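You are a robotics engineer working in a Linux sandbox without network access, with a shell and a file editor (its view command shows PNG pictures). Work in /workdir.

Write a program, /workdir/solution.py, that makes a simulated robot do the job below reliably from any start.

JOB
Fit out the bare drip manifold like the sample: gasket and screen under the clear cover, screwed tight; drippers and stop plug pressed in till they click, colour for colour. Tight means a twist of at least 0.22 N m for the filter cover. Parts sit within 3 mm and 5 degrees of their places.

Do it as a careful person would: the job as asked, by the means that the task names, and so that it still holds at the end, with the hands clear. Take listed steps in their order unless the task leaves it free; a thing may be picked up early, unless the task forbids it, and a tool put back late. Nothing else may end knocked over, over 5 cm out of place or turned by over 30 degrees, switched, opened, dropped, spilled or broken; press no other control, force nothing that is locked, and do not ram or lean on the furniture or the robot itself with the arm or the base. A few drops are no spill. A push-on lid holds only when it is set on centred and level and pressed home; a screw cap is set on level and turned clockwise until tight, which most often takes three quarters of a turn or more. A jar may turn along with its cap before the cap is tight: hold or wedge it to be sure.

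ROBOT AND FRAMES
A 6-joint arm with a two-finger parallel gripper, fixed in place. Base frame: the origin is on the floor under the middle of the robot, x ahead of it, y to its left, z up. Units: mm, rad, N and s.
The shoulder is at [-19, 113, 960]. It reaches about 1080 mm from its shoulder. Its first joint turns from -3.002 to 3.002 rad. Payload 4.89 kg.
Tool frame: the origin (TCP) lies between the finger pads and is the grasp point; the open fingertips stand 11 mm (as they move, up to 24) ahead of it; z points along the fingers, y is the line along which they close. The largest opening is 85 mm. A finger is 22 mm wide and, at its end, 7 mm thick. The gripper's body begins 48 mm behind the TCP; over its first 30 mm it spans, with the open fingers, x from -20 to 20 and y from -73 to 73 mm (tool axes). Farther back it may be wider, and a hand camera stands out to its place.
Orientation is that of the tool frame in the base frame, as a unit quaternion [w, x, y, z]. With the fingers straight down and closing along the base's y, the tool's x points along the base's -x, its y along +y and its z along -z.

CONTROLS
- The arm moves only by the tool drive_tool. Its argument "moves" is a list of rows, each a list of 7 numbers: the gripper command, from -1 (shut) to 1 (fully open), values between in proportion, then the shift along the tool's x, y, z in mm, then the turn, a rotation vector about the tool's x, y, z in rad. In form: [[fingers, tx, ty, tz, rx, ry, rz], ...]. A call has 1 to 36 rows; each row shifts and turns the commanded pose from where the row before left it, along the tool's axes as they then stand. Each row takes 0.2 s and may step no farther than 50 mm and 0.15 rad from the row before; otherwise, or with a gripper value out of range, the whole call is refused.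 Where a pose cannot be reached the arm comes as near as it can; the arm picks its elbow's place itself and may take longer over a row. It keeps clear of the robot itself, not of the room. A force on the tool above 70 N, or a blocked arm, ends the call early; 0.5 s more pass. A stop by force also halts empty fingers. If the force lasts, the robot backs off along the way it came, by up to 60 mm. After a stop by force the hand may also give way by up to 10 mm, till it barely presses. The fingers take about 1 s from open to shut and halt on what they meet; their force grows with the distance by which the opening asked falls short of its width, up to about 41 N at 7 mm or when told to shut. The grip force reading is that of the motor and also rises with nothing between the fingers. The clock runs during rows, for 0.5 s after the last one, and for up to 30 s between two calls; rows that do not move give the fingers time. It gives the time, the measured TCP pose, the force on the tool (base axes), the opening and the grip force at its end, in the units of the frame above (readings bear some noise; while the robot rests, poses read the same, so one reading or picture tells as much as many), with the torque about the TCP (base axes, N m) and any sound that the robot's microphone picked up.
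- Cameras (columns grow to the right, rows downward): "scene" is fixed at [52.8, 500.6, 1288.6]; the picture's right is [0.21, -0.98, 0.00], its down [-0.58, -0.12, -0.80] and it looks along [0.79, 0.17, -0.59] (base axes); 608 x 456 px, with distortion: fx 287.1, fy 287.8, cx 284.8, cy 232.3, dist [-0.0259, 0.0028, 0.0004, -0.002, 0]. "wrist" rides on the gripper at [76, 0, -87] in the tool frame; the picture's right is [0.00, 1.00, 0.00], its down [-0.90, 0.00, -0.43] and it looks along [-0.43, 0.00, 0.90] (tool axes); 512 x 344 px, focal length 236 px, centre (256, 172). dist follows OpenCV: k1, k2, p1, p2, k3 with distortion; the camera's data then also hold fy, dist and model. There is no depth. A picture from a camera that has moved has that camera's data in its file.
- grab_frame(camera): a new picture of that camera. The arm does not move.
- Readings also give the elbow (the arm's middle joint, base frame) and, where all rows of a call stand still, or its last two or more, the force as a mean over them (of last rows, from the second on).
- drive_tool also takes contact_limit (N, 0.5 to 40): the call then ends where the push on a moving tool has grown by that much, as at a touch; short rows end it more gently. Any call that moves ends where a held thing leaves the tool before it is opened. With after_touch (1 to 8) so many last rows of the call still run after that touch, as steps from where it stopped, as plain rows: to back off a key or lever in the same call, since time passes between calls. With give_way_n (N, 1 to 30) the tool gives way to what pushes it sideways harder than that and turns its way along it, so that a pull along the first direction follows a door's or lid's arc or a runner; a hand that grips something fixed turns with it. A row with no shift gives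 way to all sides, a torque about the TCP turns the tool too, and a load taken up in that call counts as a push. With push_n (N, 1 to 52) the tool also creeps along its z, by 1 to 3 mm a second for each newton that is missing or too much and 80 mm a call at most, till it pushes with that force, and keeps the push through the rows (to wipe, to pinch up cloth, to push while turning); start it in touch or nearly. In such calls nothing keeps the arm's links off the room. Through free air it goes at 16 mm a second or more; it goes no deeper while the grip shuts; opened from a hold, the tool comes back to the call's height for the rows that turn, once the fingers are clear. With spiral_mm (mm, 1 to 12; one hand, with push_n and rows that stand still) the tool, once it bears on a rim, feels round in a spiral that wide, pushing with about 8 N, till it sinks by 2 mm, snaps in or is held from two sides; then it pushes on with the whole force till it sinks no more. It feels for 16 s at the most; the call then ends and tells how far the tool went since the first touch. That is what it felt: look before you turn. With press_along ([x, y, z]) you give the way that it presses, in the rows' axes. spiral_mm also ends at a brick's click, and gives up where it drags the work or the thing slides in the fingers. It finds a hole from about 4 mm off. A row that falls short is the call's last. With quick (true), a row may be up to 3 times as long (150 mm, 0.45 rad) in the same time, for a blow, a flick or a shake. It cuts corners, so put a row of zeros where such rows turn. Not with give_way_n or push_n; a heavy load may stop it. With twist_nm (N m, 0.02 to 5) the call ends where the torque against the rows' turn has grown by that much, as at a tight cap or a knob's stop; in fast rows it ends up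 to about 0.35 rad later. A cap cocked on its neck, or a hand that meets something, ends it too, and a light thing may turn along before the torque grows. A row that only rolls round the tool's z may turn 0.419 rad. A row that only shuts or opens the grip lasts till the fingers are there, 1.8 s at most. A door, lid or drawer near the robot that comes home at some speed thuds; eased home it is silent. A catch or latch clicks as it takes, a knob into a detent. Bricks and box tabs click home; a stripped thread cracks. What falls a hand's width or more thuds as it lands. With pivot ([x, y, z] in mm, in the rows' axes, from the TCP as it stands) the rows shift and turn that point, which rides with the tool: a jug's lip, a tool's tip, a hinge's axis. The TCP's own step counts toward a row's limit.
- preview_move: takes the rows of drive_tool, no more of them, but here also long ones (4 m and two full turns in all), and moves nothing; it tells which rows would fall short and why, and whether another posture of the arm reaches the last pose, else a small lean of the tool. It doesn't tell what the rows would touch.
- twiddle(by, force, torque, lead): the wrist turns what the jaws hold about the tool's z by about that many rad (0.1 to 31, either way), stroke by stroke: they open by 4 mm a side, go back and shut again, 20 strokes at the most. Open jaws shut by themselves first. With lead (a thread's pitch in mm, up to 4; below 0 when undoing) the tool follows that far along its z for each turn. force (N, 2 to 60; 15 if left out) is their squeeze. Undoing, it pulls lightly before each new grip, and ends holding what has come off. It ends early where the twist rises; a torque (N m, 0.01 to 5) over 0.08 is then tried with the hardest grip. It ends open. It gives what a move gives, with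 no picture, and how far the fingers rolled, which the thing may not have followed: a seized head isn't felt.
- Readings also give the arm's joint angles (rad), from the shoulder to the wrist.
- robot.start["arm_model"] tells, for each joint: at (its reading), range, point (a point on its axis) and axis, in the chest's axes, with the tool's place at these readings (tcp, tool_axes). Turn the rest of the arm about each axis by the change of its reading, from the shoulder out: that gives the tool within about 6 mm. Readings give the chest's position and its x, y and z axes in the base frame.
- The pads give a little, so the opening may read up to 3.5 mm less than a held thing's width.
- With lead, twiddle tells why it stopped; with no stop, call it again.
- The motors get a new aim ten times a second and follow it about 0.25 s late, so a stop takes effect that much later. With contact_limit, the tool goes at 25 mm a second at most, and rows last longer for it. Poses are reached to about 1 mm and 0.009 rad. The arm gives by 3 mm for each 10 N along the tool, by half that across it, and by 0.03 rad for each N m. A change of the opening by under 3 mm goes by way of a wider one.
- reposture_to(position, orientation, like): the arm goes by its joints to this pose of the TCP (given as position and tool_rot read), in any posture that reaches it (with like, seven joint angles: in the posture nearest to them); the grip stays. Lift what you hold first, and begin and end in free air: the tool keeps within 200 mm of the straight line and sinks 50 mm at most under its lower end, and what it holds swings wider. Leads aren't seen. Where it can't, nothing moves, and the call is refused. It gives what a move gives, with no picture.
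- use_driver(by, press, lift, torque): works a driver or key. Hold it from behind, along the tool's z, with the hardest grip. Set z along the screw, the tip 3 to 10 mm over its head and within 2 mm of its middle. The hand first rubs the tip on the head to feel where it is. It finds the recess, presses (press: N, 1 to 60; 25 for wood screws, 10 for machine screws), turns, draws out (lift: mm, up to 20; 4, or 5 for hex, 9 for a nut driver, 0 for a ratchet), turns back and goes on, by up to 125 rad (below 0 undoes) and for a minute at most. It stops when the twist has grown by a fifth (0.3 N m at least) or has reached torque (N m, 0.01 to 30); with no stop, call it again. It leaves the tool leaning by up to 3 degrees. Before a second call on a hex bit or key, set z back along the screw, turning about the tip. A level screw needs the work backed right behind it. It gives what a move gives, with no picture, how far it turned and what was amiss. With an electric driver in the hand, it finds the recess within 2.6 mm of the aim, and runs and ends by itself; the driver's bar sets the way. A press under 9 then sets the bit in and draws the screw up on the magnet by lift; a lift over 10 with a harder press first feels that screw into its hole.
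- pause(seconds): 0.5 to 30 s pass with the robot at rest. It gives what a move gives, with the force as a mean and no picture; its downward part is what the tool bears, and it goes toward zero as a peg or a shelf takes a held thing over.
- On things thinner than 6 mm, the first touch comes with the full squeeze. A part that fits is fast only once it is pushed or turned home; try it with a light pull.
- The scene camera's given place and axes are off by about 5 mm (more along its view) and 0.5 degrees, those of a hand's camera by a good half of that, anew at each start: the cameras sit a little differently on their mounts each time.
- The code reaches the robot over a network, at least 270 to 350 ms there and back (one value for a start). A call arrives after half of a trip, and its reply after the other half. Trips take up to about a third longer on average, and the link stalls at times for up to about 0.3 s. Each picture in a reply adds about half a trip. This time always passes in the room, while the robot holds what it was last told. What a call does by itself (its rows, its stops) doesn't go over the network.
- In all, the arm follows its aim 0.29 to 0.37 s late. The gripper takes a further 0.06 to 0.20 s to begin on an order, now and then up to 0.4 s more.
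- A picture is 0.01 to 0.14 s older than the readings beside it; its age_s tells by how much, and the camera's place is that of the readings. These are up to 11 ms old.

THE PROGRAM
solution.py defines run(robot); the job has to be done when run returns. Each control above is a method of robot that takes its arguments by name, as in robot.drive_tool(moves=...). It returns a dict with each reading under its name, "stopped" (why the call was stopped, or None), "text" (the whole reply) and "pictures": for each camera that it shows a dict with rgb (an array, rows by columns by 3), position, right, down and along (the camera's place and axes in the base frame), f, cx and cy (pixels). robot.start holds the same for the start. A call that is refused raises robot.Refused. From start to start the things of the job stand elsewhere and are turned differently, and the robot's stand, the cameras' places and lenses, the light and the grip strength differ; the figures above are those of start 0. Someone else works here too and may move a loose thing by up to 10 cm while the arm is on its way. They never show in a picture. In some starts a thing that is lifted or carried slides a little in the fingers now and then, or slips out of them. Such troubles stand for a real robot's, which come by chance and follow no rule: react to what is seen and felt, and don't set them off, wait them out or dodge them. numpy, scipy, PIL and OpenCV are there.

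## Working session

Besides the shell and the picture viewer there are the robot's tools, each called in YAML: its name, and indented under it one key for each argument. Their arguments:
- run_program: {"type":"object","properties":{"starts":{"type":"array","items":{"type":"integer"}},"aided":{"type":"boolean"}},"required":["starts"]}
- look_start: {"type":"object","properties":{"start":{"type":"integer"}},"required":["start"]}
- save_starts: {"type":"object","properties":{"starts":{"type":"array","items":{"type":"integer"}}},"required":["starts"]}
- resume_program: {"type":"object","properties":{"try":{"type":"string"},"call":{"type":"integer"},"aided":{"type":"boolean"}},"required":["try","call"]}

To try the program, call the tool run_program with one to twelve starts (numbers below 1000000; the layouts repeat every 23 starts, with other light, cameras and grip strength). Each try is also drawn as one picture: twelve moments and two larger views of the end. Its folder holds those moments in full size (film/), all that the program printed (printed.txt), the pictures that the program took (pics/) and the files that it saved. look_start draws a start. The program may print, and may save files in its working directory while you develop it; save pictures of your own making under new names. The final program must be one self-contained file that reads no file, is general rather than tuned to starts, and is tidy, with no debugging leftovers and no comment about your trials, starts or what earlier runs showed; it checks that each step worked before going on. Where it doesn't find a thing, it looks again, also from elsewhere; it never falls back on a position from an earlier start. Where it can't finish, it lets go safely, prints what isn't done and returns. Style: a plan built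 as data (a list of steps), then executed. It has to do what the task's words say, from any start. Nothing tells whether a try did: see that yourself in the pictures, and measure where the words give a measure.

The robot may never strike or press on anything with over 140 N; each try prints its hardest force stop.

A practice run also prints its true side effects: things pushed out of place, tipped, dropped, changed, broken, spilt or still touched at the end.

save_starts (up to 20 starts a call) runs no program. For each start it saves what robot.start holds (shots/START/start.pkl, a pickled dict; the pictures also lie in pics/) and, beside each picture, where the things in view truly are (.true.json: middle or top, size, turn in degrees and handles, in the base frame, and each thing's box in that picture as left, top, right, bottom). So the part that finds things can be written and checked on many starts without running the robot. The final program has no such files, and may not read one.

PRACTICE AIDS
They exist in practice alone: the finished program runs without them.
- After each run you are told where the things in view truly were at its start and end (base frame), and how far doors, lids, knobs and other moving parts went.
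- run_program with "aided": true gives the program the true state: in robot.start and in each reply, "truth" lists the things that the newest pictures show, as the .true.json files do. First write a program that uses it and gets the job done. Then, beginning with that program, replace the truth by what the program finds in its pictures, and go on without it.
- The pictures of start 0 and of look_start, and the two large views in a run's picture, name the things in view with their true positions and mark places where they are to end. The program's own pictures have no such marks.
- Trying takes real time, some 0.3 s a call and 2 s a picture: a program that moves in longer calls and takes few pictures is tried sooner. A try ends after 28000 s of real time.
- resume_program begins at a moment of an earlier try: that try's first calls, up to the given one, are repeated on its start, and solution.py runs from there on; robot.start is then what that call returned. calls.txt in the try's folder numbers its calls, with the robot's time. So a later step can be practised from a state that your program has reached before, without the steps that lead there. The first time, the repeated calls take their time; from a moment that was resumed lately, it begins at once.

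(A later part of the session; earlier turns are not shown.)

```bash
cd /workdir; cat src/p2_*.py
```

```text
# ---------------------------------------------------------------- outlines and their fit to pictures

def segment(a, b, count):
    """Points along a line, and its tangents there."""
    a, b = np.array(a, float), np.array(b, float)
    return a + (np.arange(count)[:, None] + 0.5) / count * (b - a), np.tile(unit(b - a), (count, 1))


def joined(curves):
    return tuple(np.vstack(arrays) for arrays in zip(*curves))


def behind(points, eye, drums):
    """Which points are hidden from eye by drums (radius, bottom, top) that stand round the frame's z."""
    rays, hidden = eye - points, np.zeros(len(points), bool)
    nearest = -(points[:, :2] * rays[:, :2]).sum(1) / ((rays[:, :2] ** 2).sum(1) + 1e-9)
    for radius, bottom, top in drums:
        ends = (np.array([[bottom + 0.3], [top - 0.3]]) - points[:, 2]) / (rays[:, 2] + 1e-9)
        first, last = np.sort(np.clip(ends, 0, 1), axis=0)
        passing = points + np.clip(nearest, first, last)[:, None] * rays
        hidden |= (last > first) & (np.hypot(passing[:, 0], passing[:, 1]) < radius - 0.3)
    return hidden


def edges_near(view, points, tangents, reach):
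    """The picture's edges within reach pixels of an outline: their pixels, normals and whether there is one."""
    pixels = view.project(points)
    along = view.project(points + 0.1 * tangents) - pixels
    along /= np.linalg.norm(along, axis=1, keepdims=True) + 1e-9
    normals = along[:, ::-1] * [1, -1]
    steps = np.arange(-reach - 1.5, reach + 1.6, 0.25)
    profile = np.mean([view.sample(pixels[:, None] + steps[:, None] * normals[:, None] + k * along[:, None])
                       for k in (-0.7, 0, 0.7)], axis=0)
    slope = np.linalg.norm(ndimage.gaussian_filter1d(profile, 2, axis=1, order=1), axis=2) * 4
    clear = slope > 2.0 + 0.025 * profile.mean(2)
    crest = clear & (slope >= np.roll(slope, 1, 1)) & (slope > np.roll(slope, -1, 1)) & (np.abs(steps) <= reach)
    best = (crest * np.sqrt(slope) * np.exp(-(steps / reach) ** 2)).argmax(1)
    before, top, after = (slope[np.arange(len(best)), best + k] for k in (-1, 0, 1))
    offset = steps[best] + 0.125 * (after - before) / np.maximum(2 * top - before - after, 1e-6)
    return pixels + offset[:, None] * normals, normals, crest.any(1) & view.shows(pixels)


def seen_outline(view, outline, origin, axes):
    """What the view can show of a thing's outline, in the thing's own frame."""
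    points, tangents = outline((view.place - origin) @ axes)
    shown = view.shows(view.project(origin + points @ axes.T))
    return points[shown], tangents[shown]


def fit_outline(views, outline, pose, start, stiffness, reaches=(3.5, 2.0, 1.5)):
    """Varies x till the outline at pose(x) lies on the pictures' edges; also gives the share of it that does.

    stiffness holds each number of x to its start, in pixels for each of its units.
    """
    x = start = np.array(start, float)
    stiffness = np.asarray(stiffness, float)
    for reach in reaches:
        (origin, axes), matches, total = pose(x), [], 0
        for view in views:
            points, tangents = seen_outline(view, outline, origin, axes)
            if len(points):
                pixels, normals, found = edges_near(view, origin + points @ axes.T, tangents @ axes.T, reach)
                matches.append((view, points[found], pixels[found], normals[found]))
                total += len(points)
        if not matches:
            return x, 0.0

        def misses(y):
            origin, axes = pose(y)
            return np.concatenate([((view.project(origin + points @ axes.T) - pixels) * normals).sum(1)
                                   for view, points, pixels, normals in matches])

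        x = least_squares(lambda y: np.r_[misses(y), (y - start) * stiffness], x, loss="cauchy",
                          f_scale=0.25 * reach, x_scale="jac", max_nfev=12).x
    return x, (np.abs(misses(x)) < 0.8).sum() / max(total, 20)


def edge_agreement(views, outline, origin, axes, shifts):
    """For each shift, how well the pictures' edges run along the outline; 1 at best."""
    score, count = np.zeros(len(shifts)), 0
    for view in views:
        points, tangents = seen_outline(view, outline, origin, axes)
        points, tangents = origin + points @ axes.T, tangents @ axes.T
        along = view.project(points + 0.1 * tangents) - view.project(points)
        angle = 2 * np.arctan2(along[:, 1], along[:, 0]) + np.pi
        pixels = view.project(points + shifts[:, None])
        grain = view.sample(pixels, view.grain())
        score += ((grain[..., 0] * np.cos(angle) + grain[..., 1] * np.sin(angle)) * view.shows(pixels)).sum(1)
        count += len(points)
    return score / max(count, 20)


def ring_score(views, grid, radii):
    """For each point of a level grid, how well edges run round it at these radii in all views; 1 at best."""
    step = grid[0, 1, 0] - grid[0, 0, 0]
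    total, count = 0.0, 0.0
    for view in views:
        rgb, shown = view.colours(grid)
        shown = ndimage.binary_erosion(shown, iterations=2)
        total, count = total + edge_grain(rgb) * shown[..., None], count + shown
    total /= np.maximum(count, min(len(views), 2))[..., None]
    ring = level_grid((0, 0), step * np.ceil(max(radii) / step + 2), step, 0.0)
    weight = sum(np.exp(-((np.hypot(ring[..., 0], ring[..., 1]) - radius) / step) ** 2) for radius in radii)
    angle = 2 * np.arctan2(ring[..., 1], ring[..., 0])
    return sum(cv2.filter2D(total[..., k], -1, weight * wave(angle) / weight.sum())
               for k, wave in enumerate((np.cos, np.sin)))


# ---------------------------------------------------------------- the manifolds in pictures

def manifold_outline(eye, fitted=()):
    """The edges of a manifold that show from eye, in its frame; fitted lists the shapes on it and their feet."""
    (near, far), wide, bar = BASE_SPAN, BASE_HALF_WIDTH, BAR_HALF_WIDTH
    curves = [circle([along, 0, DECK], PORT_RADIUS, 14) for along in PORTS]
    curves += [circle([0, 0, z], r) for r, z in ((BORE_RADIUS, NECK_TOP), (NECK_RADIUS, NECK_TOP), (HOUSING_RADIUS, DECK))]
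    curves += [segment([35, v, DECK], [BAR_END, v, DECK], 22) for v in (-bar, bar)]
    curves += [segment([BAR_END, -bar, DECK], [BAR_END, bar, DECK], 8)]
    for v in (-wide, wide):
        z = BASE_TOP * ((eye[1] - v) * v < 0)
        curves.append(segment([near, v, z], [far, v, z], 30))
    for u in (near, far):
        z = BASE_TOP * ((eye[0] - u) * u < 0)
        curves.append(segment([u, -wide, z], [u, wide, z], 12))
    for shape, foot in fitted:
        points, tangents = shape.outline(eye - foot)
        curves.append((points + foot, tangents))
    points, tangents = joined(curves)
    hidden = behind(points, eye, [(HOUSING_RADIUS, 0, DECK), (NECK_RADIUS, 0, NECK_TOP)])
    for shape, foot in fitted:
        hidden |= behind(points - foot, eye - foot, shape.drums + shape.blurred)
    for z in (14.0, 23.0, DECK - 1):
        u, v, _ = (points + (eye - points) * (z - points[:, 2:]) / (eye[2] - points[:, 2:])).T
        hidden |= (np.abs(v) < bar + 1) & (u > 0) & (u < far + 1) & (points[:, 2] < z)
    return points[~hidden], tangents[~hidden]


def fit_manifold(views, frame, fitted=(), pivot=90.0, yaw_stiffness=3.0):
    """The manifold's place near the given one, and the share of its outline that the pictures bear out."""
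    def placed(x):
        return Frame(at_height(x[:2], frame.origin[2]) - pivot * heading(x[2]), x[2])

    x, share = fit_outline(views, partial(manifold_outline, fitted=fitted), lambda x: placed(x).pose,
                           [*frame.at(pivot)[:2], frame.yaw], [0.05, 0.05, yaw_stiffness])
    return placed(x), share


def off_by_whole_ports(views, frame, fitted, leeway):
    """Whether the pictures bear the manifold out better further along its row: all ports look alike."""
    def agreement(along):
        return edge_agreement(views, partial(manifold_outline, fitted=fitted), *Frame(frame.at(along), frame.yaw).pose, NO_SHIFT)[0]

    return any(agreement(side * along) > agreement(0.0) + leeway for along in PORTS[1:5] - PORTS[0] for side in (-1, 1))


def dark_bars(view, table):
    """The middles of long dark things that lie on wood."""
    grid = level_grid(view.on_plane(view.centre, table), 700, 5, table + 15)
    rgb, shown = view.colours(grid)
    wood = is_wood(rgb) & shown
    if wood.mean() < 0.005:
        return []
    dark = shown & ~is_wood(rgb) & (rgb.max(-1) < 0.65 * np.median(rgb[wood].max(-1)))
    patch = level_grid((0, 0), 170, 5, 0.0)
    score = 0.0
    for yaw in np.radians(np.arange(0, 180, 12)):
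        u, v, _ = np.abs(np.moveaxis(Frame(np.zeros(3), yaw).local(patch), -1, 0))
        inside, around = (u < 120) & (v < 30), (u < 155) & (v < 62) & ((u > 132) | (v > 42))
        share = lambda mask, area: (cv2.filter2D(np.float32(mask), -1, area / area.sum()) /
                                    np.maximum(cv2.filter2D(np.float32(shown), -1, area / area.sum()), 0.7))
        score = np.maximum(score, share(dark, inside) ** 2 * np.minimum(share(wood, around), 0.6))
    return [grid[i] for i in peaks(score - 0.12, 41, 2)]


def holes(view, around, z):
    """The middles of port-sized dark spots at height z."""
    grid = level_grid(around, 230, 0.8, z)
    rgb, shown = view.colours(grid)
    light = cv2.GaussianBlur(np.log(rgb.mean(-1) + 12), (0, 0), 1.6)
    rim = np.round(circle(np.zeros(3), 7.5, 12)[0][:, :2]).astype(int)
    depth = np.min([np.roll(light, step, (0, 1)) for step in rim], axis=0) - light
    return np.reshape([grid[i] for i in peaks((depth - 0.15) * shown, 11, 60)], (-1, 3))


def rows_of_seven(points, slack):
    """Yields the indices of seven points that are lined up like ports, in both directions."""
    if len(points) < len(PORTS):
        return
    tree, length = cKDTree(points[:, :2]), PORTS[-1] - PORTS[0]
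    for first, last in np.argwhere(np.abs(flat_distance(points[:, None], points) - length) < slack * length):
        off, index = tree.query(np.linspace(points[first, :2], points[last, :2], len(PORTS)))
        if off.max() < 2.5:
            yield index


def frame_of_row(points, table):
    yaw = bearing(points[-1] - points[0])
    return Frame(at_height(points.mean(0) - PORTS.mean() * heading(yaw), table), yaw)


def right_way_round(views, frame):
    """How much darker it is round the filter than beyond the last port."""
    def dark_share(along):
        dark = []
        for view in views:
            rgb, shown = view.colours(frame.at(*np.meshgrid(along, np.linspace(-28, 28, 9)), BASE_TOP))
            dark += list((~is_wood(rgb) & (rgb.max(-1) < 150))[shown])
        return np.mean(dark) if len(dark) > 10 else 0.5

    return dark_share(np.linspace(-28, 30, 9)) - dark_share(np.linspace(228, 285, 9))


def find_bare_manifold(view, around, table):
    """The manifold with seven empty ports; their spacing in the picture tells its height."""
    points, fits = holes(view, around, table + DECK), []
    for index in rows_of_seven(points, 0.12):
        row = points[index]
        row = view.place + (row - view.place) * (PORTS[-1] - PORTS[0]) / flat_distance(row[0], row[-1])
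        fits.append(fit_manifold([view], frame_of_row(row, row[0, 2] - DECK)))
    frame, share = max(fits, key=lambda fit: fit[1] + right_way_round([view], fit[0]), default=(None, 0.0))
    return frame if share > 0.5 else None


def calibrate(views, frame):
    """The camera's true mount and the manifold's true place, from several views of it."""
    found = [(view, find_bare_manifold(view, frame.at(100), frame.origin[2])) for view in views]
    found = [(view, own) for view, own in found if own and flat_distance(own.origin, frame.origin) < 22]
    if len(found) < 4:
        raise Setback("too few views show the bare manifold")
    marks = ([0, 0, 0, PORTS[0], PORTS[-1], 200, 200], [-30, 0, 30, 0, 0, -30, 30], [11, 49, 11, 34, 34, 11, 11])
    seen = [(view, view.project(own.at(*marks))) for view, own in found]
    stiffness = [0.05] * 3 + [25] * 3 + [0.001] * 4

    def placed(x):
        for view, _ in seen:
            view.correct(x[:6])
        return Frame(x[6:9], x[9])

    def misses(x):
        points = placed(x).at(*marks)
        return np.concatenate([(view.project(points) - pixels).ravel() for view, pixels in seen])

    start = np.r_[np.zeros(6), frame.origin, frame.yaw]
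    x = least_squares(lambda x: np.r_[misses(x), (x - start) * stiffness], start, loss="soft_l1", x_scale="jac").x
    x, share = fit_outline([view for view, _ in seen], manifold_outline, lambda x: placed(x).pose, x, stiffness)
    if share < 0.5:
        raise Setback("the views of the manifold do not agree")
    return x[:6], Frame(x[6:9], x[9])
```

```bash
cd /workdir; cat src/p3_*.py src/p4_*.py
```

```text
# ---------------------------------------------------------------- the parts

@dataclass(frozen=True)
class Shape:
    """A round part. Heights count from its foot; drums are (radius, bottom, top), rims (radius, height)."""
    drums: tuple
    rims: tuple = ()
    blurred: tuple = ()  # drums that hide what is behind them but have no sharp outline
    clear: tuple = ()  # drums that can be seen through
    coloured: int = 1  # so many of the first drums have the part's colour
    tilts: tuple = ()  # at which it comes to rest when it topples

    solids = property(lambda self: self.drums + self.blurred + self.clear)
    radius = property(lambda self: self.drums[0][0])
    height = property(lambda self: max(top for _, _, top in self.solids))
    face = property(lambda self: self.drums[0][2])  # the height of the face that shows its colour
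    middle = property(lambda self: np.mean(self.drums[0][1:]))  # and the height of that drum's middle

    def outline(self, eye):
        """The edges that show from eye, in the part's frame."""
        curves, off_axis = [], max(np.hypot(*eye[:2]), 1e-6)
        for radius, bottom, top in self.drums:
            for z, open_to_view in ((bottom, eye[2] < bottom), (top, eye[2] > top)):
                points, tangents = circle([0, 0, z], radius, int(16 + radius))
                facing = open_to_view | (points[:, :2] @ eye[:2] > radius ** 2)
                curves.append((points[facing], tangents[facing]))
            if off_axis > radius + 0.2 * abs(eye[2]):
                for side in (-1, 1):
                    foot = radius * heading(bearing(eye) + side * np.arccos(radius / off_axis))
                    curves.append(segment(foot + bottom * UP, foot + top * UP, int(1 + (top - bottom) / 4)))
        curves += [circle([0, 0, z], radius, int(16 + radius)) for radius, z in self.rims if (eye[2] > z) == (z > 0)]
        points, tangents = joined(curves)
        hidden = behind(points, eye, self.drums + self.blurred)
        return points[~hidden], tangents[~hidden]

    def skin(self, eye, drums):
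        """Points on these of its drums that face eye, in the part's frame."""
        points = [np.zeros((0, 3))]
        for radius, bottom, top in drums:
            for z in np.linspace(bottom + 1.5, top - 1.5, 3):
                side = circle(z * UP, radius, 16)[0]
                points.append(side[dot(side * [1, 1, 0], unit(eye - side)) > 0.5 * radius])
            points += [circle(z * UP, radius - 1.5, 12)[0] for z, out in ((bottom, -1), (top, 1))
                       if out * unit(eye - z * UP)[2] > 0.4]
        points = np.vstack(points)
        return points[~behind(points, eye, self.drums)]

    def surface(self, foot):
        return np.vstack([circle(foot + z * UP, radius, 16)[0] for radius, *ends in self.solids for z in ends])


@dataclass(frozen=True)
class Kind:
    """What the eye and the hand have to know of a part. Its foot's heights count from the table."""
    shape: Shape
    face_edges: tuple  # radii
    face_middle: float  # the radius at which its colour is read
    stands: tuple  # heights of its foot when it is loose
    entry: float  # the height of its foot when it meets the manifold
    landing: float  # the height of its foot when the hand can let go
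    seat: float  # the height of its foot when it is home
    fingertips: float  # how far over its foot the fingers end
    waist: float  # how far from its foot it is gripped when it has toppled
    width: float  # the opening that reads when it is held
    opening: float  # the opening that goes round it
    sure_score: float = 0.72  # a sighting of it toppled is taken for true if it scores more

    def foot_in_hand(self, pitch):
        """Where its foot is in the tool frame when it is held upright with the tool at this pitch."""
        lowest_corner = np.array([-11.0 * np.sign(pitch), 0.0, fingertip(self.width)])
        aside = np.sign(pitch) * (11 * np.cos(pitch) - min(10 * abs(np.tan(pitch)), 3.0))
        return lowest_corner + np.array([-aside, 0.0, -self.fingertips]) @ tool_axes(0.0, pitch)

    def toppled_foot_in_hand(self, pitch, tilt, foot_height):
        """The same for a part that has toppled by tilt, with its foot that high over the table."""
        overlap = min(foot_height + self.waist * np.cos(tilt) - 1.5, 12.0)
        waist = (fingertip(self.width) - (overlap - 11 * abs(np.sin(pitch))) / np.cos(pitch)) * UP
        return waist - self.waist * tool_axes(0.0, pitch + tilt)[2]


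GASKET = Kind(Shape(((25.5, 0, 4),), rims=((18.75, 4),)), (18.75, 25.5), 22.0,
              stands=(12, 0), entry=NECK_TOP, landing=37.0, seat=34.0, fingertips=-2.0, waist=2.0, width=50.9, opening=66.0)
SCREEN = Kind(Shape(((10.5, 0, 58),), rims=((7.85, 58), (7.85, 0))), (7.85, 10.5), 9.2,
              stands=(0,), entry=NECK_TOP, landing=34.0, seat=34.0, fingertips=38.0, waist=36.0, width=20.0, opening=38.0)
COVER = Kind(Shape(((24.3, 0, 14),), rims=((18.5, 14),), clear=((22.0, 14, 60),)), (18.5, 24.3), 21.5,
             stands=(0,), entry=NECK_TOP, landing=43.0, seat=38.0, fingertips=33.0, waist=36.0, width=43.6, opening=64.0,
             sure_score=0.6)
PRESS_IN = Kind(Shape(((7.7, 10, 24),), blurred=((3.0, 24, 36), (3.0, 0, 10))), (7.7,), 5.3,
                stands=(0, 4), entry=DECK, landing=24.0, seat=24.0, fingertips=12.5, waist=17.0, width=15.5, opening=28.0)

WHOLE_SCREEN = Shape(((10.5, 50, 58), (10.5, 0, 8), (10.2, 8, 50)), SCREEN.shape.rims, coloured=2, tilts=(QUARTER,))
WHOLE_COVER = Shape(((24.3, 0, 14), (22.0, 14, 60)), ((18.5, 0),), tilts=(QUARTER, np.pi))
WHOLE_DRIPPER = Shape(((7.7, 10, 24), (2.9, 0, 10), (2.4, 24, 36)), coloured=2, tilts=(QUARTER,))
WHOLE_PLUG = Shape(WHOLE_DRIPPER.drums[:2], coloured=2, tilts=(QUARTER, np.pi))


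def shade(rgb):
    """A colour as a point: its hue and saturation in the unit disc, and a little of its brightness."""
    hue, saturation, value = hue_saturation_value(rgb)
    return np.stack([saturation * np.cos(np.radians(hue)), saturation * np.sin(np.radians(hue)), value / 600], -1)


ORANGE, LIGHT_BLUE, DARK_GREY = shade([225, 115, 65]), shade([95, 150, 162]), shade([98, 100, 106])


@dataclass(eq=False)
class Part:
    name: str
    kind: Kind
    along: float  # where it belongs on the manifold
    shade: np.ndarray
    whole: Shape  # as it shows when it has toppled
    foot: np.ndarray = None  # where it stands, while it is loose and that is known
    yaw: float = 0.0
    tilt: float = 0.0  # a quarter turn when it lies, half a turn when it stands on its head
    last_seen: np.ndarray = None
    fitted: bool = False

    axes = property(lambda self: tipped(self.yaw, self.tilt))
    seat = property(lambda self: np.array([self.along, 0.0, self.kind.seat]))
    points = property(lambda self: self.foot + self.whole.surface(np.zeros(3)) @ self.axes.T)

    def toppled_rests(self, table):
        """The ways in which it can rest when it has toppled: yaw, tilt and the height of its foot."""
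        return [(yaw, tilt, table + self.rest_height(tilt)) for tilt in self.whole.tilts
                for yaw in np.radians(np.arange(0, 360, 15 if tilt == QUARTER else 360))]

    def rest_height(self, tilt):
        """How high its foot is over the table when it rests on it at this tilt."""
        return -(self.whole.surface(np.zeros(3)) @ tipped(0.0, tilt)[2]).min()


def ring_colour(views, centre, radius):
    """The colour that the views mostly show round a level circle."""
    points, colours = circle(centre, radius, 16)[0], []
    for view in views:
        rgb, shown = view.colours(points)
        if shown.mean() > 0.6:
            colours.append(np.median(rgb[shown], axis=0))
    return np.median(colours, axis=0) if colours else np.zeros(3)


def shade_at(views, kind, foot):
    return shade(ring_colour(views, foot + kind.shape.face * UP, kind.face_middle))


def ring_candidates(views, around, half, z, radii, count):
    grid = level_grid(around, half, 1.2, z)
    return np.reshape([grid[i] for i in peaks(ring_score(views, grid, radii) - 0.2, 9, count)], (-1, 3))


def fit_upright(views, kind, foot, rise_stiffness=0.05):
    """The foot of an upright part near the given place, and the share of its outline that the pictures bear out."""
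    return fit_outline(views, kind.shape.outline, lambda x: (x, UPRIGHT), foot, [0.05, 0.05, rise_stiffness])


def colour_agreement(view, part, foot, axes, shifts):
    """For each shift, how much of the part's face, and of a short part's side, shows the part's colour; 1 at best."""
    shape, eye = part.kind.shape, (view.place - foot) @ axes
    radius, bottom, top = shape.drums[0]
    points = [circle(top * UP, max(radius - 1.2, part.kind.face_middle), 16)[0]] if eye[2] > top else []
    for z in (bottom + 1, top - 1) if top - bottom < 20 else (top - 1,):
        side = circle(z * UP, radius, 32)[0]
        points.append(side[side[:, :2] @ unit(eye[:2]) > 0.55 * radius])
    rgb, shown = view.colours(foot + np.vstack(points) @ axes.T + shifts[:, None])
    return (np.exp(-((shade(rgb) - part.shade) ** 2).sum(-1) / 0.3 ** 2) * shown).mean(1)


def fit_near(view, part, foot, shifts):
    """The foot of an upright part that lies off the given place by about one of the shifts, and the share borne out."""
    outline = part.kind.shape.outline
    score = edge_agreement([view], outline, foot, UPRIGHT, shifts) - 0.005 * np.linalg.norm(shifts, axis=1)
    score += (part.kind is not COVER) * colour_agreement(view, part, foot, UPRIGHT, shifts)
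    return fit_outline([view], outline, lambda x: (x, UPRIGHT), foot + shifts[score.argmax()], [0.3, 0.3, 20], (2.0, 1.5))


def roundness(views, kind, foot):
    """How well edges run round the face of an upright part at this place; 1 at best."""
    score = ring_score(views, level_grid(foot, 36, 1.2, foot[2] + kind.shape.face), kind.face_edges)
    return score[29:32, 29:32].max()


def standing_parts(views, kind, around, half, table):
    """Yields the foot of all that stands like a loose part of this kind, and how sure that is."""
    levels = [np.mean(kind.stands)] if np.ptp(kind.stands) < 5 else kind.stands
    faces = [ring_candidates(views, around, half, table + level + kind.shape.face, kind.face_edges,
                             36 if kind is PRESS_IN else 6) for level in levels]
    for face in np.vstack(faces):
        foot, share = fit_upright(views, kind, face - kind.shape.face * UP)
        stand = min(kind.stands, key=lambda height: abs(table + height - foot[2]))
        if share > 0.45 and abs(table + stand - foot[2]) < 3.5:
            foot, share = fit_upright(views, kind, at_height(foot, table + stand), rise_stiffness=20)
            sureness = (share + roundness(views, kind, foot)) / 2
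            if sureness > 0.55:
                yield foot, sureness


# ---------------------------------------------------------------- parts that may have toppled

def likeness(rgb, part):
    return np.exp(-((shade(rgb) - part.shade) ** 2).sum(-1) / 0.3 ** 2)


def colour_patches(views, part, grid):
    """The places on a level grid at which all views tend to show the toppled part's colour, and not the table's."""
    scores = [np.zeros(grid.shape[:2])]
    for tilt in part.whole.tilts:
        height = part.rest_height(tilt) + np.cos(tilt) * part.whole.middle + 4
        total, count = -1.0, 0.45
        for rgb, shown in (view.colours(grid + height * UP) for view in views):
            off = shade(rgb) - shade(cv2.medianBlur(np.uint8(rgb), 41))
            total += np.log(likeness(rgb, part) * np.minimum(np.linalg.norm(off, axis=-1) / 0.15, 1) + 0.1) * shown
            count += shown
        scores.append(ndimage.gaussian_filter(np.exp(total / count), part.whole.radius / 5))
    return [grid[i] for i in peaks(np.max(scores, axis=0) - 0.17, 13, 40)]


def colouring(views, part, foot, axes, shifts):
    """For each shift, how well the views show the part's colour where it has it at this pose, and there alone."""
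    shape, sums = part.whole, np.zeros((2, 2, len(shifts)))
    for view in views:
        for total, drums in zip(sums, (shape.drums[:shape.coloured], shape.drums[shape.coloured:])):
            points = shape.skin((view.place - foot) @ axes, drums)
            if len(points):
                rgb, shown = view.colours(foot + points @ axes.T + shifts[:, None])
                total += (likeness(rgb, part) * shown).sum(1), shown.sum(1)
    own, other = sums[:, 0] / (sums[:, 1] + 5)
    return own - 0.5 * other


@dataclass
class Sighting:
    foot: np.ndarray
    yaw: float
    tilt: float
    score: float  # about 1 at best


def resting_pose(views, part, near, rests):
    """The pose that the views bear out best, with the part near a place on one of the rests (yaw, tilt, foot's height)."""
    shape = part.whole
    shifts = level_grid((0, 0), 10, 1.0, 0.0).reshape(-1, 3) * max(shape.radius / 12, 1)

    def pose(x, tilt, z):
        axes = tipped(x[2], tilt)
        return at_height(x[:2] - shape.middle * axes[:2, 2], z), axes

    def scores(foot, axes, shifts):
        return edge_agreement(views, shape.outline, foot, axes, shifts) + 0.5 * colouring(views, part, foot, axes, shifts)

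    guesses, sightings = [], []
    for yaw, tilt, z in rests:
        score = scores(*pose(np.r_[near[:2], yaw], tilt, z), shifts)
        guesses.append((score.max(), np.r_[(near + shifts[score.argmax()])[:2], yaw], tilt, z))
    for _, x, tilt, z in sorted(guesses, key=lambda guess: -guess[0])[:6]:
        x, _ = fit_outline(views, shape.outline, partial(pose, tilt=tilt, z=z), x, [0.1, 0.1, 2], (2.5, 1.5))
        foot, axes = pose(x, tilt, z)
        sightings.append(Sighting(foot, x[2], tilt, scores(foot, axes, NO_SHIFT)[0]))
    return max(sightings, key=lambda sighting: sighting.score)


# ---------------------------------------------------------------- room for the hand

def clutter_heights(views, grid):
    """Where the table is, and how high things may stand on it: as high as no view shows its wood through them."""
    def counts(z):
        looks = [view.colours(grid + z * UP) for view in views]
        return sum(is_wood(rgb) & shown for rgb, shown in looks), sum(shown for _, shown in looks)

    wood, shown = counts(0)
    sure = ndimage.binary_opening((wood >= 2) & (wood > 0.6 * shown), iterations=2)
    table, heights = np.zeros(wood.shape, np.uint8), np.zeros(wood.shape)
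    if sure.any():
        cv2.fillConvexPoly(table, cv2.convexHull(np.int32(np.argwhere(sure)[:, ::-1])), 1)
    table = (table > 0) & (shown > 0)
    covered = ndimage.binary_opening(table & (wood == 0), iterations=4)
    covered = ndimage.distance_transform_edt(~covered) < 9
    for z in range(10, 100, 10):
        wood, shown = counts(z)
        heights[ndimage.binary_opening(covered & (shown > 0) & (wood == 0), iterations=2)] = z + 5
    return table, heights


def assembly_heights(grid, frame, shapes):
    """The heights of a manifold and of the shapes that stand at the given feet in its frame."""
    local = frame.local(grid)
    u, v = local[..., 0], local[..., 1]
    layers = [BASE_TOP * ((u > BASE_SPAN[0]) & (u < BASE_SPAN[1]) & (np.abs(v) < BASE_HALF_WIDTH)),
              DECK * ((u > 0) & (u < BAR_END) & (np.abs(v) < BAR_HALF_WIDTH)),
              DECK * (np.hypot(u, v) < HOUSING_RADIUS), NECK_TOP * (np.hypot(u, v) < NECK_RADIUS),
              INLET_TOP * ((np.abs(u) < 6) & (v > 0) & (v < INLET_END))]
    for shape, foot in shapes:
        spread = flat_distance(local, foot)
        layers += [(foot[2] + top) * (spread < radius) for radius, _, top in shape.solids]
    return np.max(layers, axis=0)


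class Relief:
    """Heights on a level grid, and how near points come to them."""

    def __init__(self, grid, heights):
        self.corner, self.step = grid[0, 0], grid[0, 1, 0] - grid[0, 0, 0]
        distance = lambda mask: np.minimum(cv2.distanceTransform(np.uint8(mask), cv2.DIST_L2, 5), 100)
        self.gaps = self.step * np.stack([distance(heights <= z) - distance(heights > z) for z in range(0, 112, 2)])

    def crowding(self, points):
        """Next to 0 where the points stay clear, 1 where one touches, more the deeper it goes."""
        x, y, z = np.moveaxis((points - self.corner) / [self.step, self.step, 2], -1, 0)
        gap = ndimage.map_coordinates(self.gaps, [np.floor(z), y, x], order=1, mode="nearest").min(-1) - 1
        return np.exp(-np.maximum(gap, 0) / 4) - np.minimum(gap, 0) / 3

# ---------------------------------------------------------------- the arm

def posture(place, axes):
    """How far the arm is stretched at this pose, the angle of its last joint and the height of its forearm's end."""
    x, y, z = np.moveaxis(axes, -1, 0)
    wrist = place - TOOL_LENGTH * z
    swing = bearing(wrist - SHOULDER) - np.arcsin(np.minimum(WRIST_OFFSET / flat_distance(wrist, SHOULDER), 1.0))
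    side = heading(swing + QUARTER)
    ahead = unit(np.cross(z, side))
    forearm = wrist - WRIST_OFFSET * side - WRIST_LINK * ahead
    return np.linalg.norm(forearm - SHOULDER, axis=-1), np.arctan2(dot(y, ahead), -dot(x, ahead)), forearm[..., 2]


def reachable(place, axes):
    stretch, roll, _ = posture(place, axes)
    return 220 < stretch < LONGEST_STRETCH and abs(roll) < ROLL_LIMIT - 0.04


def strain(places, axes, table):
    """Next to 0 where the arm takes these poses and rises from them with ease, 1 or more where it may not."""
    lift = table + HEADROOM + 24 - places[..., 2:]
    stretch, roll, forearm = np.abs(posture(np.stack([places, places + lift * UP]), axes))
    return (np.maximum(stretch - LONGEST_STRETCH + 15, 0) ** 2 / 900 + 0.02 * roll + 100 * (roll > ROLL_LIMIT - 0.1)
            + np.maximum(table + HEADROOM + 45 - forearm, 0) / 20).max(0)


def fingertip(opening):
    """How far the fingertips stand ahead of the tool's origin."""
    return np.interp(opening, [16, 30, 51, 66, 85], [24.0, 23.4, 21.0, 17.7, 11.0])


def hand_points(opening):
    """Points on the outside of the hand, in the tool frame."""
    tip, half = fingertip(opening), opening / 2
    sections = [(tip, 11, half, half + 7.5), (tip - 10, 11, half, half + 7.5), (tip - 20, 11, half, half + 14),
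                (tip - 37, 16, half, half + 33), (tip - 58, 20, half, max(half + 33, 62)),
                (-48, 20, 0, 62), (-78, 38, 0, 62)]
    points = [(x, side * y, z) for z, wide, inner, outer in sections for side in (-1, 1)
              for x in np.linspace(-wide, wide, 7) for y in np.linspace(inner, outer, 2 + int((outer - inner) / 8))]
    camera = [circle(CAMERA_AT + z * UP, np.sqrt(32 ** 2 - z ** 2), count=16)[0] for z in (0, 16, 27, 31)]
    wrist = [circle(z * UP, 45 if z > -170 else 65, count=12)[0] for z in range(-100, -290, -22)]
    return np.vstack([points, *camera, *wrist])


class Arm:
    def __init__(self, robot):
        self.robot, self.state = robot, robot.start
        self.opening = WIDE_OPEN
        self.sounds = []

    place = property(lambda self: np.array(self.state["position"], float))
    axes = property(lambda self: Rotation.from_quat(np.roll(self.state["tool_rot"], -1)).as_matrix())
    width = property(lambda self: self.state["gripper_width"])
    force = property(lambda self: np.array(self.state.get("mean force", self.state["force"]), float))

    def call(self, control, **arguments):
        """Works a control; gives the reason why it stopped early, if it did."""
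        try:
            self.state = getattr(self.robot, control)(**arguments)
        except self.robot.Refused as refusal:
            raise Setback(f"{control} was refused: {refusal}") from refusal
        if self.state.get("heard"):
            self.sounds.append(str(self.state["heard"]))
        return self.state["stopped"]

    def row(self, shift=(0, 0, 0), turn=(0, 0, 0)):
        return [float(v) for v in (2 * self.opening / WIDE_OPEN - 1, *shift, *turn)]

    def follow(self, poses, pace=45.0, **options):
        """Drives through the poses in straight lines."""
        rows, place, axes = [], self.place, self.axes
        for goal, goal_axes in poses:
            turn = Rotation.from_matrix(axes.T @ goal_axes).as_rotvec()
            count = int(max(np.linalg.norm(goal - place) / pace, np.linalg.norm(turn) / 0.145)) + 1
            rows += [self.row((axes @ turned(turn * i / count)).T @ (goal - place) / count, turn / count)
                     for i in range(count)]
            place, axes = goal, goal_axes
        for i in range(0, len(rows), 36):
            stopped = self.call("drive_tool", moves=rows[i:i + 36], **options)
            if stopped:
                return stopped
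        return None

    def move(self, place, axes=None, **options):
        return self.follow([(place, self.axes if axes is None else axes)], **options)

    def settle(self, place, axes, tolerance=0.6):
        """Corrects the pose till it is as near as asked, as near as it gets, or the hand touches something."""
        for attempt in range(6):
            near = flat_distance(self.place, place) < tolerance + 0.1 * attempt and abs(self.place[2] - place[2]) < 1.5
            if near or self.move(place, axes, pace=4.0, contact_limit=6):
                break

    def grip(self, opening):
        self.opening = min(opening, WIDE_OPEN)
        self.call("drive_tool", moves=[self.row()])

    def route(self, goal, axes, floor):
        """Poses from here to the goal with the tool's origin over floor(axes), within reach and the roll's range."""
        start = at_height(self.place, max(self.place[2], floor(self.axes)))
        goal = at_height(goal, max(goal[2], floor(axes)))
        (yaw, pitch), (goal_yaw, goal_pitch) = yaw_and_pitch(self.axes), yaw_and_pitch(axes)
        swing = wrap(bearing(goal - SHOULDER) - bearing(start - SHOULDER))
        turn = swing + posture(start, self.axes)[1] - posture(goal, axes)[1]
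        turn += wrap(goal_yaw - yaw - turn)
        radii = [flat_distance(p, SHOULDER) for p in (start, goal)]
        for pull_in in (0, 40, 80, 120, 170, 230):
            count = 1 + int(max((np.linalg.norm(goal - start) + 3 * pull_in) / 40,
                                np.hypot(turn, goal_pitch - pitch) / 0.14))
            poses = []
            for t in np.arange(1, count + 1) / count:
                radius = np.interp(t, [0, 1], radii) - pull_in * np.sin(np.pi * t) ** 0.7
                place = SHOULDER + radius * heading(bearing(start - SHOULDER) + t * swing)
                tool = tool_axes(yaw + t * turn, pitch + t * (goal_pitch - pitch))
                poses.append((at_height(place, max(start[2] + t * (goal[2] - start[2]), floor(tool))), tool))
            if max(posture(*pose)[0] for pose in poses) < LONGEST_STRETCH + 4:
                break
        return ([(start, self.axes)] if start[2] > self.place[2] + 2 else []) + poses
```

```bash
cd /workdir; sed -n 1,330p src/p5_job.py
```

```text
# ---------------------------------------------------------------- the job

@dataclass
class Hold:
    """A part in the hand: the tool's pitch at which it is upright, and its foot in the tool frame."""
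    part: Part
    pitch: float
    foot: np.ndarray
    set_down_at: float = None  # the tilt at which it goes back on the table; None if it is to be fitted
    by_its_ends: bool = False
    misses: int = 0

    width = property(lambda self: self.part.whole.height if self.by_its_ends else self.part.kind.width)
    opening = property(lambda self: self.width + self.part.kind.opening - self.part.kind.width)

    def points(self):
        return self.foot + self.part.whole.surface(np.zeros(3)) @ tool_axes(0.0, self.pitch)


class Fitter:
    def __init__(self, robot):
        self.robot, self.arm = robot, Arm(robot)
        self.mount, self.table = np.zeros(6), USUAL_TABLE
        self.bare = self.sample = self.hold = None
        self.views, self.parts = [], []

    # -------- getting about

    def floor(self, axes):
        """The lowest height of the tool's origin at which the hand and its load pass over everything."""
        points = np.vstack([hand_points(self.arm.width), *([self.hold.points()] if self.hold else [])])
        return self.table + HEADROOM - (points @ axes[2]).min()

    def check(self, stopped):
        if self.hold and self.arm.width < self.hold.part.kind.width - 5:
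            part = self.hold.part
            part.last_seen, self.hold = self.held_foot(), None
            raise Setback(f"the {part.name} has left the hand")
        if stopped:
            raise Setback(f"the arm was {stopped}")

    def travel(self, place, axes):
        self.check(self.arm.follow(self.arm.route(place, axes, self.floor)))

    def lower(self, place, axes):
        stopped = self.arm.move(place, axes, pace=5.0, contact_limit=8)
        self.check(None)
        if stopped:
            self.map_obstacle()
            raise Setback("the hand has come down on something")

    def rise(self):
        arm = self.arm
        self.check(arm.move(at_height(arm.place, max(arm.place[2], self.floor(arm.axes))), pace=15.0))

    # -------- looking

    def picture(self):
        self.check(self.arm.call("drive_tool", moves=[self.arm.row()]))
        return View(self.robot.grab_frame(camera="wrist")["pictures"]["wrist"], self.mount, self.arm.width)

    def look(self, target, distance, yaw=None, slant=0.0):
        """A picture of the target from about that far off, that yaw and that slant from straight above."""
        now = posture(self.arm.place, self.arm.axes)[1]
        level = -np.arcsin(LINE_OF_SIGHT[0])
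        options = []
        for pitch in level + np.radians(np.arange(-48, 31, 6)):
            lowest = self.floor(tool_axes(0, pitch))
            for turn in np.radians(np.arange(0, 360, 15)) + (yaw if yaw is not None else yaw_and_pitch(self.arm.axes)[0]):
                axes = tool_axes(turn, pitch)
                ray, under = axes @ LINE_OF_SIGHT, target - axes @ CAMERA_AT
                place = under - ray * max(distance, (under[2] - lowest) / ray[2])
                if reachable(place, axes):
                    wish = 0.1 * abs(posture(place, axes)[1] - now) if yaw is None else 0.5 * abs(wrap(turn - yaw))
                    options.append((abs(level - slant - pitch) + wish, place, axes))
        if not options:
            raise Setback("no pose of the arm shows that place")
        self.travel(*min(options, key=lambda option: option[0])[1:])
        return self.picture()

    def find_manifold(self):
        hand, tried = self.arm.place, []
        spots = likely_spots(View(self.robot.start["pictures"]["scene"]), hand)
        spots += [at_height(SHOULDER + 700 * heading(bearing(hand) + turn), self.table)
                  for turn in (0, 0.7, -0.7, 1.4, -1.4)]
        for spot in spots:
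            nearer = SHOULDER + (spot - SHOULDER) * min(1, 800 / flat_distance(spot, SHOULDER))
            for bar in dark_bars(self.look(at_height(nearer, self.table), 500, bearing(spot)), self.table):
                if flat_distance(bar, SHOULDER) < 1000 and sum(flat_distance(bar, old) < 60 for old in tried) < 2:
                    tried.append(bar)
                    view = self.look(bar, 290, bearing(bar) + 0.8 * (-1) ** len(tried))
                    frame = find_bare_manifold(view, bar, self.table)
                    if frame:
                        self.bare = frame
                        return
        raise Setback("the bare manifold is nowhere to be seen")

    def calibrate_camera(self):
        middle = self.bare.at(100, 0, DECK)
        self.table = self.bare.origin[2]
        self.views = [self.look(middle, 215, bearing(middle) + turn, slant) for turn, slant in
                      ((2.5, 0.0), (1.3, 0.6), (0.1, 0.1), (-1.2, 0.6), (-1.8, -0.4), (-2.7, 0.0))]
        self.mount, self.bare = calibrate(self.views, self.bare)
        self.table = self.bare.origin[2]
        for view in self.views:
            view.correct(self.mount)

    def look_round(self, spot, distance=250):
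        return [self.look(spot, distance, bearing(spot) + turn, 0.25) for turn in (-1.9, 0.0, 1.9)]

    def survey(self):
        self.views += [self.look(self.bare.at(along, left, 20), 290) for along, left in SWEEP]

    def look_beside_manifold(self):
        for left in (110, -110):
            self.views += self.look_round(self.bare.at(110, left, DECK))

    def read_sample(self):
        """Finds the sample and lists the parts that it shows, in the order in which they go on."""
        faces = ring_candidates(self.views, self.bare.at(100), 330, self.table + PRESS_IN.seat + PRESS_IN.shape.face,
                                PRESS_IN.face_edges, 30)
        frames = [frame_of_row(faces[index], self.table) for index in rows_of_seven(faces, 0.03)]
        frames = [frame for frame in frames if flat_distance(frame.at(128), self.bare.at(128)) > 30]
        if not frames:
            raise Setback("the sample is nowhere to be seen")
        filter_parts = [Part("gasket", GASKET, 0.0, ORANGE, GASKET.shape),
                        Part("screen", SCREEN, 0.0, LIGHT_BLUE, WHOLE_SCREEN),
                        Part("cover", COVER, 0.0, DARK_GREY, WHOLE_COVER)]
        ports = [Part(f"dripper of port {k + 1}", PRESS_IN, along, None, WHOLE_DRIPPER) for k, along in enumerate(PORTS)]
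        self.sample, share = fit_manifold(self.views, max(frames, key=partial(right_way_round, self.views)),
                                          [(part.kind.shape, part.seat) for part in filter_parts + ports])
        if share < 0.3:
            raise Setback("the sample does not show clearly")
        for part in ports:
            part.shade = shade_at(self.views, PRESS_IN, self.sample.at(*part.seat))
        plug = max(ports, key=lambda part: ring_colour(self.views, self.sample.at(part.along, 0, 52), 0.5).min())
        plug.name, plug.whole = "stop plug", WHOLE_PLUG
        self.parts = filter_parts + [part for part in ports[::-1] if part is not plug] + [plug]

    def vacant(self, place, part):
        """Whether this part may be loose at the place: it is off the manifolds, and no twin of the part stands there."""
        twins = [other for other in self.parts if other.foot is not None and np.linalg.norm(other.shade - part.shade) < 0.5]
        return not (any(BASE_SPAN[0] < u < BASE_SPAN[1] and abs(v) < BASE_HALF_WIDTH
                        for u, v, _ in (self.bare.local(place), self.sample.local(place)))
                    or any(flat_distance(place, twin.foot) < 12 for twin in twins))

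    def mismatch(self, part, views, foot):
        """How unlike the part the colour is at this place: under 1 where it will do."""
        seen = shade_at(views, part.kind, foot)
        own = np.linalg.norm(seen - part.shade)
        nearest = min(np.linalg.norm(seen - other.shade) for other in self.parts if other.kind is part.kind)
        return own / (0.25 if part.kind is PRESS_IN else 0.42) + (own > nearest + 0.03)

    def identify_parts(self):
        """Gives a foot to the parts that the views show standing loose."""
        for kind in {part.kind for part in self.parts}:
            found = list(standing_parts(self.views, kind, self.bare.at(90), 420, self.table))
            for part in (part for part in self.parts if part.kind is kind):
                options = [(self.mismatch(part, self.views, foot), sureness, foot) for foot, sureness in found
                           if self.vacant(foot, part)]
                options = [option for option in options if option[0] < 1]
                if options:
                    part.foot = part.last_seen = min(options, key=lambda option: 0.5 * option[0] - option[1])[2]

    def sightings(self, part, spot, half, distance, least_score):
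        """Looks round a spot; gives the poses in which the part may stand or lie there, the likeliest first."""
        def has_its_colour(seen):
            pose = seen.foot, tipped(seen.yaw, seen.tilt), NO_SHIFT
            rival = max(colouring(views, other, *pose)[0] for other in self.parts if other.whole is part.whole)
            return colouring(views, part, *pose)[0] > max(0.8 * rival, 0.1)

        views = self.look_round(at_height(spot, self.table + 10), distance)
        found = [resting_pose(views, part, foot, [(0.0, 0.0, foot[2])])
                 for foot, _ in standing_parts(views, part.kind, spot, half, self.table)
                 if self.vacant(foot, part) and self.mismatch(part, views, foot) < 1]
        patches = [patch for patch in colour_patches(views, part, level_grid(spot, half, 2.0, self.table))
                   if self.vacant(patch, part) and self.mapped(self.tabletop, patch[None])[0]]
        toppled = [resting_pose(views, part, patch, part.toppled_rests(self.table)) for patch in patches[:10]]
        found += [seen for seen in toppled if seen.score > least_score and has_its_colour(seen)]
        return sorted(found, key=lambda seen: -seen.score)

    def search(self, part):
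        """Finds a loose part afresh, upright or toppled, beginning where it was last seen."""
        spots, tried = [self.bare.at(along, left) for along, left in SWEEP], []
        for spot in spots if part.last_seen is None else [part.last_seen, *spots]:
            for lead in self.sightings(part, spot, 220, 290, 0.55)[:4]:
                if all(flat_distance(lead.foot, old) > 15 for old in tried):
                    tried.append(lead.foot)
                    for seen in self.sightings(part, lead.foot, 30 + part.whole.height, 200, part.kind.sure_score):
                        part.foot = part.last_seen = seen.foot
                        part.yaw, part.tilt = seen.yaw, seen.tilt
                        self.clutter[flat_distance(self.grid, part.points.mean(0)) < part.whole.height / 2 + 10] = 0
                        return
        raise Setback(f"the {part.name} is nowhere to be seen")

    def find_the_rest(self):
        for part in self.parts:
            if part.foot is None:
                self.search(part)

    def locate_manifold(self, views):
        """Measures the manifold's place anew, however far it has been moved; tells whether the views show it."""
        middle, face = self.bare.at(PORTS.mean()), self.table + PRESS_IN.seat + PRESS_IN.shape.face
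        points = np.vstack([ring_candidates(views, middle, 230, face, PRESS_IN.face_edges, 20),
                            *(holes(view, middle, self.table + DECK) for view in views)])
        rows = [frame_of_row(points[index], self.table) for index in rows_of_seven(points, 0.03)]
        rows = {tuple(np.round(frame.origin / 8)): frame for frame in rows if abs(wrap(frame.yaw - self.bare.yaw)) < QUARTER
                and flat_distance(frame.at(PORTS.mean()), self.sample.at(PORTS.mean())) > 30}
        fits = [fit_manifold(views, frame, self.fitted_shapes()) for frame in (self.bare, *rows.values())]
        frame, share = max(fits, key=lambda fit: fit[1])
        found = share > 0.55 and not off_by_whole_ports(views, frame, self.fitted_shapes(), 0.0)
        if found:
            self.bare = frame
        return found

    def look_at_manifold(self, along=PORTS[2]):
        for aim, distance in ((along, 215), (PORTS[3], 240), (PORTS[3], 340)):
            views = self.look_round(self.bare.at(aim, 0, DECK), distance)
            if self.hold:
                for view in views:
                    view.hide(self.held_surface(view))
            if self.locate_manifold(views):
                return views
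        raise Setback("the manifold is nowhere to be seen")

    def map_clutter(self):
        self.grid = level_grid(self.bare.at(90), 480, 2.5, self.table)
        known = self.known_heights(self.grid, None) > 0
        self.tabletop, heights = clutter_heights(self.views, self.grid)
        self.clutter = heights * (ndimage.distance_transform_edt(~known) > 6)

    def mapped(self, layer, places):
        cells = (places - self.grid[0, 0]) / 2.5
        return ndimage.map_coordinates(layer, [cells[..., 1], cells[..., 0]], order=0)

    def map_obstacle(self):
        """Enters in the map what the hand has come down on; the torque of a light push tells where it touches."""
        arm = self.arm
        self.press_down(6, 4)
        if arm.force[2] > 3:
            touch = arm.place + 1000 * np.cross(arm.force, arm.state["moment"]) / dot(arm.force, arm.force)
            points = arm.place + hand_points(arm.width) @ arm.axes.T
            point = points[np.argmin(flat_distance(points, touch) + 0.3 * points[:, 2])]
            self.clutter = np.maximum(self.clutter, (point[2] - self.table + 3) * (flat_distance(self.grid, point) < 7))

    def fitted_shapes(self):
        return [(part.kind.shape, part.seat) for part in self.parts if part.fitted]

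    # -------- choosing a hold

    def known_heights(self, grid, without):
        loose = [(part.kind.shape, self.bare.local(part.foot)) for part in self.parts
                 if part.foot is not None and part is not without]
        return np.maximum(assembly_heights(grid, self.bare, self.fitted_shapes() + loose),
                          assembly_heights(grid, self.sample, [(part.kind.shape, part.seat) for part in self.parts]))

    def reliefs(self, around, without):
        """What is known to stand round a place, and what may stand there besides; one part is left out."""
        grid = level_grid(around, 190, 1.5, self.table)
        return Relief(grid, self.known_heights(grid, without)), Relief(grid, self.mapped(self.clutter, grid))

    def awkwardness(self, grip, places, axes, reliefs):
        """Next to 0 for poses at which the arm is at ease and the hand has room, open and shut; 1 is too much."""
        hand = np.vstack([hand_points(grip.opening), hand_points(grip.width)])
        points = places[..., None, :] + hand @ np.swapaxes(axes, -1, -2)
        return strain(places, axes, self.table) + 3 * reliefs[0].crowding(points) + reliefs[1].crowding(points)

    def best_axes(self, part, foot, pitch, reliefs):
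        """The tool's axes for holding the part upright with its foot at this place, and how awkward that is."""
        kind = part.kind
        in_hand = kind.foot_in_hand(pitch)
        yaws = self.bare.yaw + np.radians(np.arange(0, 360, 6))
        axes = np.array([tool_axes(yaw, pitch) for yaw in yaws])
        places = foot - axes @ in_hand
        face = in_hand + kind.shape.face * axes[0, 2]
        sight = face + np.linspace(0.1, 0.6, 12)[:, None] * (CAMERA_AT - face)
        sight = places[:, None] + sight @ np.swapaxes(axes, -1, -2)
        cost = self.awkwardness(kind, places, axes, reliefs)
        cost += 0.2 * reliefs[0].crowding(sight) + 0.1 * reliefs[1].crowding(sight)
        cost += (1.0 if kind is GASKET else 0.05) * np.sin(yaws - self.bare.yaw) ** 2
        return axes[cost.argmin()], cost.min()

    def hold_for_fitting(self, part):
        """The tool's axes and the hold for picking up a standing part such that it can be fitted at the same pitch."""
        sites = [(foot, self.reliefs(foot, part)) for foot in (part.foot, self.seat_for_planning(part))]
        options = []
        for pitch in LOWEST_PITCH + np.radians(np.arange(0, 66, 5)):
            (axes, at_pick), (_, at_seat) = (self.best_axes(part, foot, pitch, reliefs) for foot, reliefs in sites)
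            cost = at_pick + at_seat + (4.0 if part.kind is GASKET else 1.5) * abs(pitch) - 0.3 * pitch
            options.append((cost, axes, Hold(part, pitch, part.kind.foot_in_hand(pitch))))
        return min(options, key=lambda option: option[0])[1:]

    def hold_for_turning(self, part):
        """The same for a toppled part: to give it a quarter turn or, for want of room, to take it where there is more."""
        lies, height, options = part.tilt == QUARTER, part.foot[2] - self.table, []
        sides = [(part.yaw, QUARTER), (part.yaw + np.pi, -QUARTER)]
        for yaw, tilt in sides if lies else [(yaw, np.pi) for yaw in np.radians(np.arange(0, 360, 10))]:
            for pitch in LOWEST_PITCH + np.radians(np.arange(0, 61, 10)):
                turns = tilt > 0 and pitch == LOWEST_PITCH
                hold = Hold(part, pitch + tilt, part.kind.toppled_foot_in_hand(pitch, tilt, height), tilt - turns * QUARTER)
                options.append((0 if turns else 0.4 + abs(pitch), tool_axes(yaw, pitch), hold))
        for side, aside in product((-1, 1), (-5, 5)) if lies else ():
            foot = np.array([aside, -side * part.whole.height / 2, fingertip(part.whole.height) + 1.5 - height])
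            options.append((0.7, tool_axes(part.yaw + side * QUARTER, 0.0), Hold(part, QUARTER, foot, QUARTER, True)))
        reliefs = self.reliefs(part.foot, part)
        costs = [cost + self.awkwardness(hold, part.foot - axes @ hold.foot, axes, reliefs) for cost, axes, hold in options]
        return options[np.argmin(costs)][1:]

    def free_pose(self):
        """A pose at which the held part rests on a clear spot of the table, with room for the next hold on it too."""
        hold, part = self.hold, self.hold.part
        tilt, heights = hold.set_down_at, (self.known_heights(self.grid, part), self.clutter)
        room = 2.5 * np.minimum(ndimage.distance_transform_edt(self.tabletop),
                                ndimage.distance_transform_edt(np.maximum(*heights) == 0))[::8, ::8]
        roomy = room > min(55, 0.8 * room.max())
        feet = self.grid[::8, ::8][roomy] + part.rest_height(tilt) * UP
        beyond_the_ports = (self.bare.at(BAR_END + 110) + self.sample.at(BAR_END + 110)) / 2
        reliefs, options = [Relief(self.grid, layer) for layer in heights], []
        for yaw in np.radians(np.arange(0, 360, 15)):
            axes = tool_axes(yaw, hold.pitch - tilt)
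            places = feet - axes @ hold.foot
            cost = self.awkwardness(hold, places, axes, reliefs) + strain(places, tool_axes(yaw, 0.0), self.table)
            cost += 10 / room[roomy] + (flat_distance(feet, beyond_the_ports) / 200) ** 2
            if tilt:
                next_axes = tool_axes(yaw + np.pi * (tilt < 0), LOWEST_PITCH)
                in_hand = part.kind.toppled_foot_in_hand(LOWEST_PITCH, abs(tilt), part.rest_height(tilt))
                cost += self.awkwardness(part.kind, feet - next_axes @ in_hand, next_axes, reliefs)
            options.append((cost.min(), places[cost.argmin()], axes))
```

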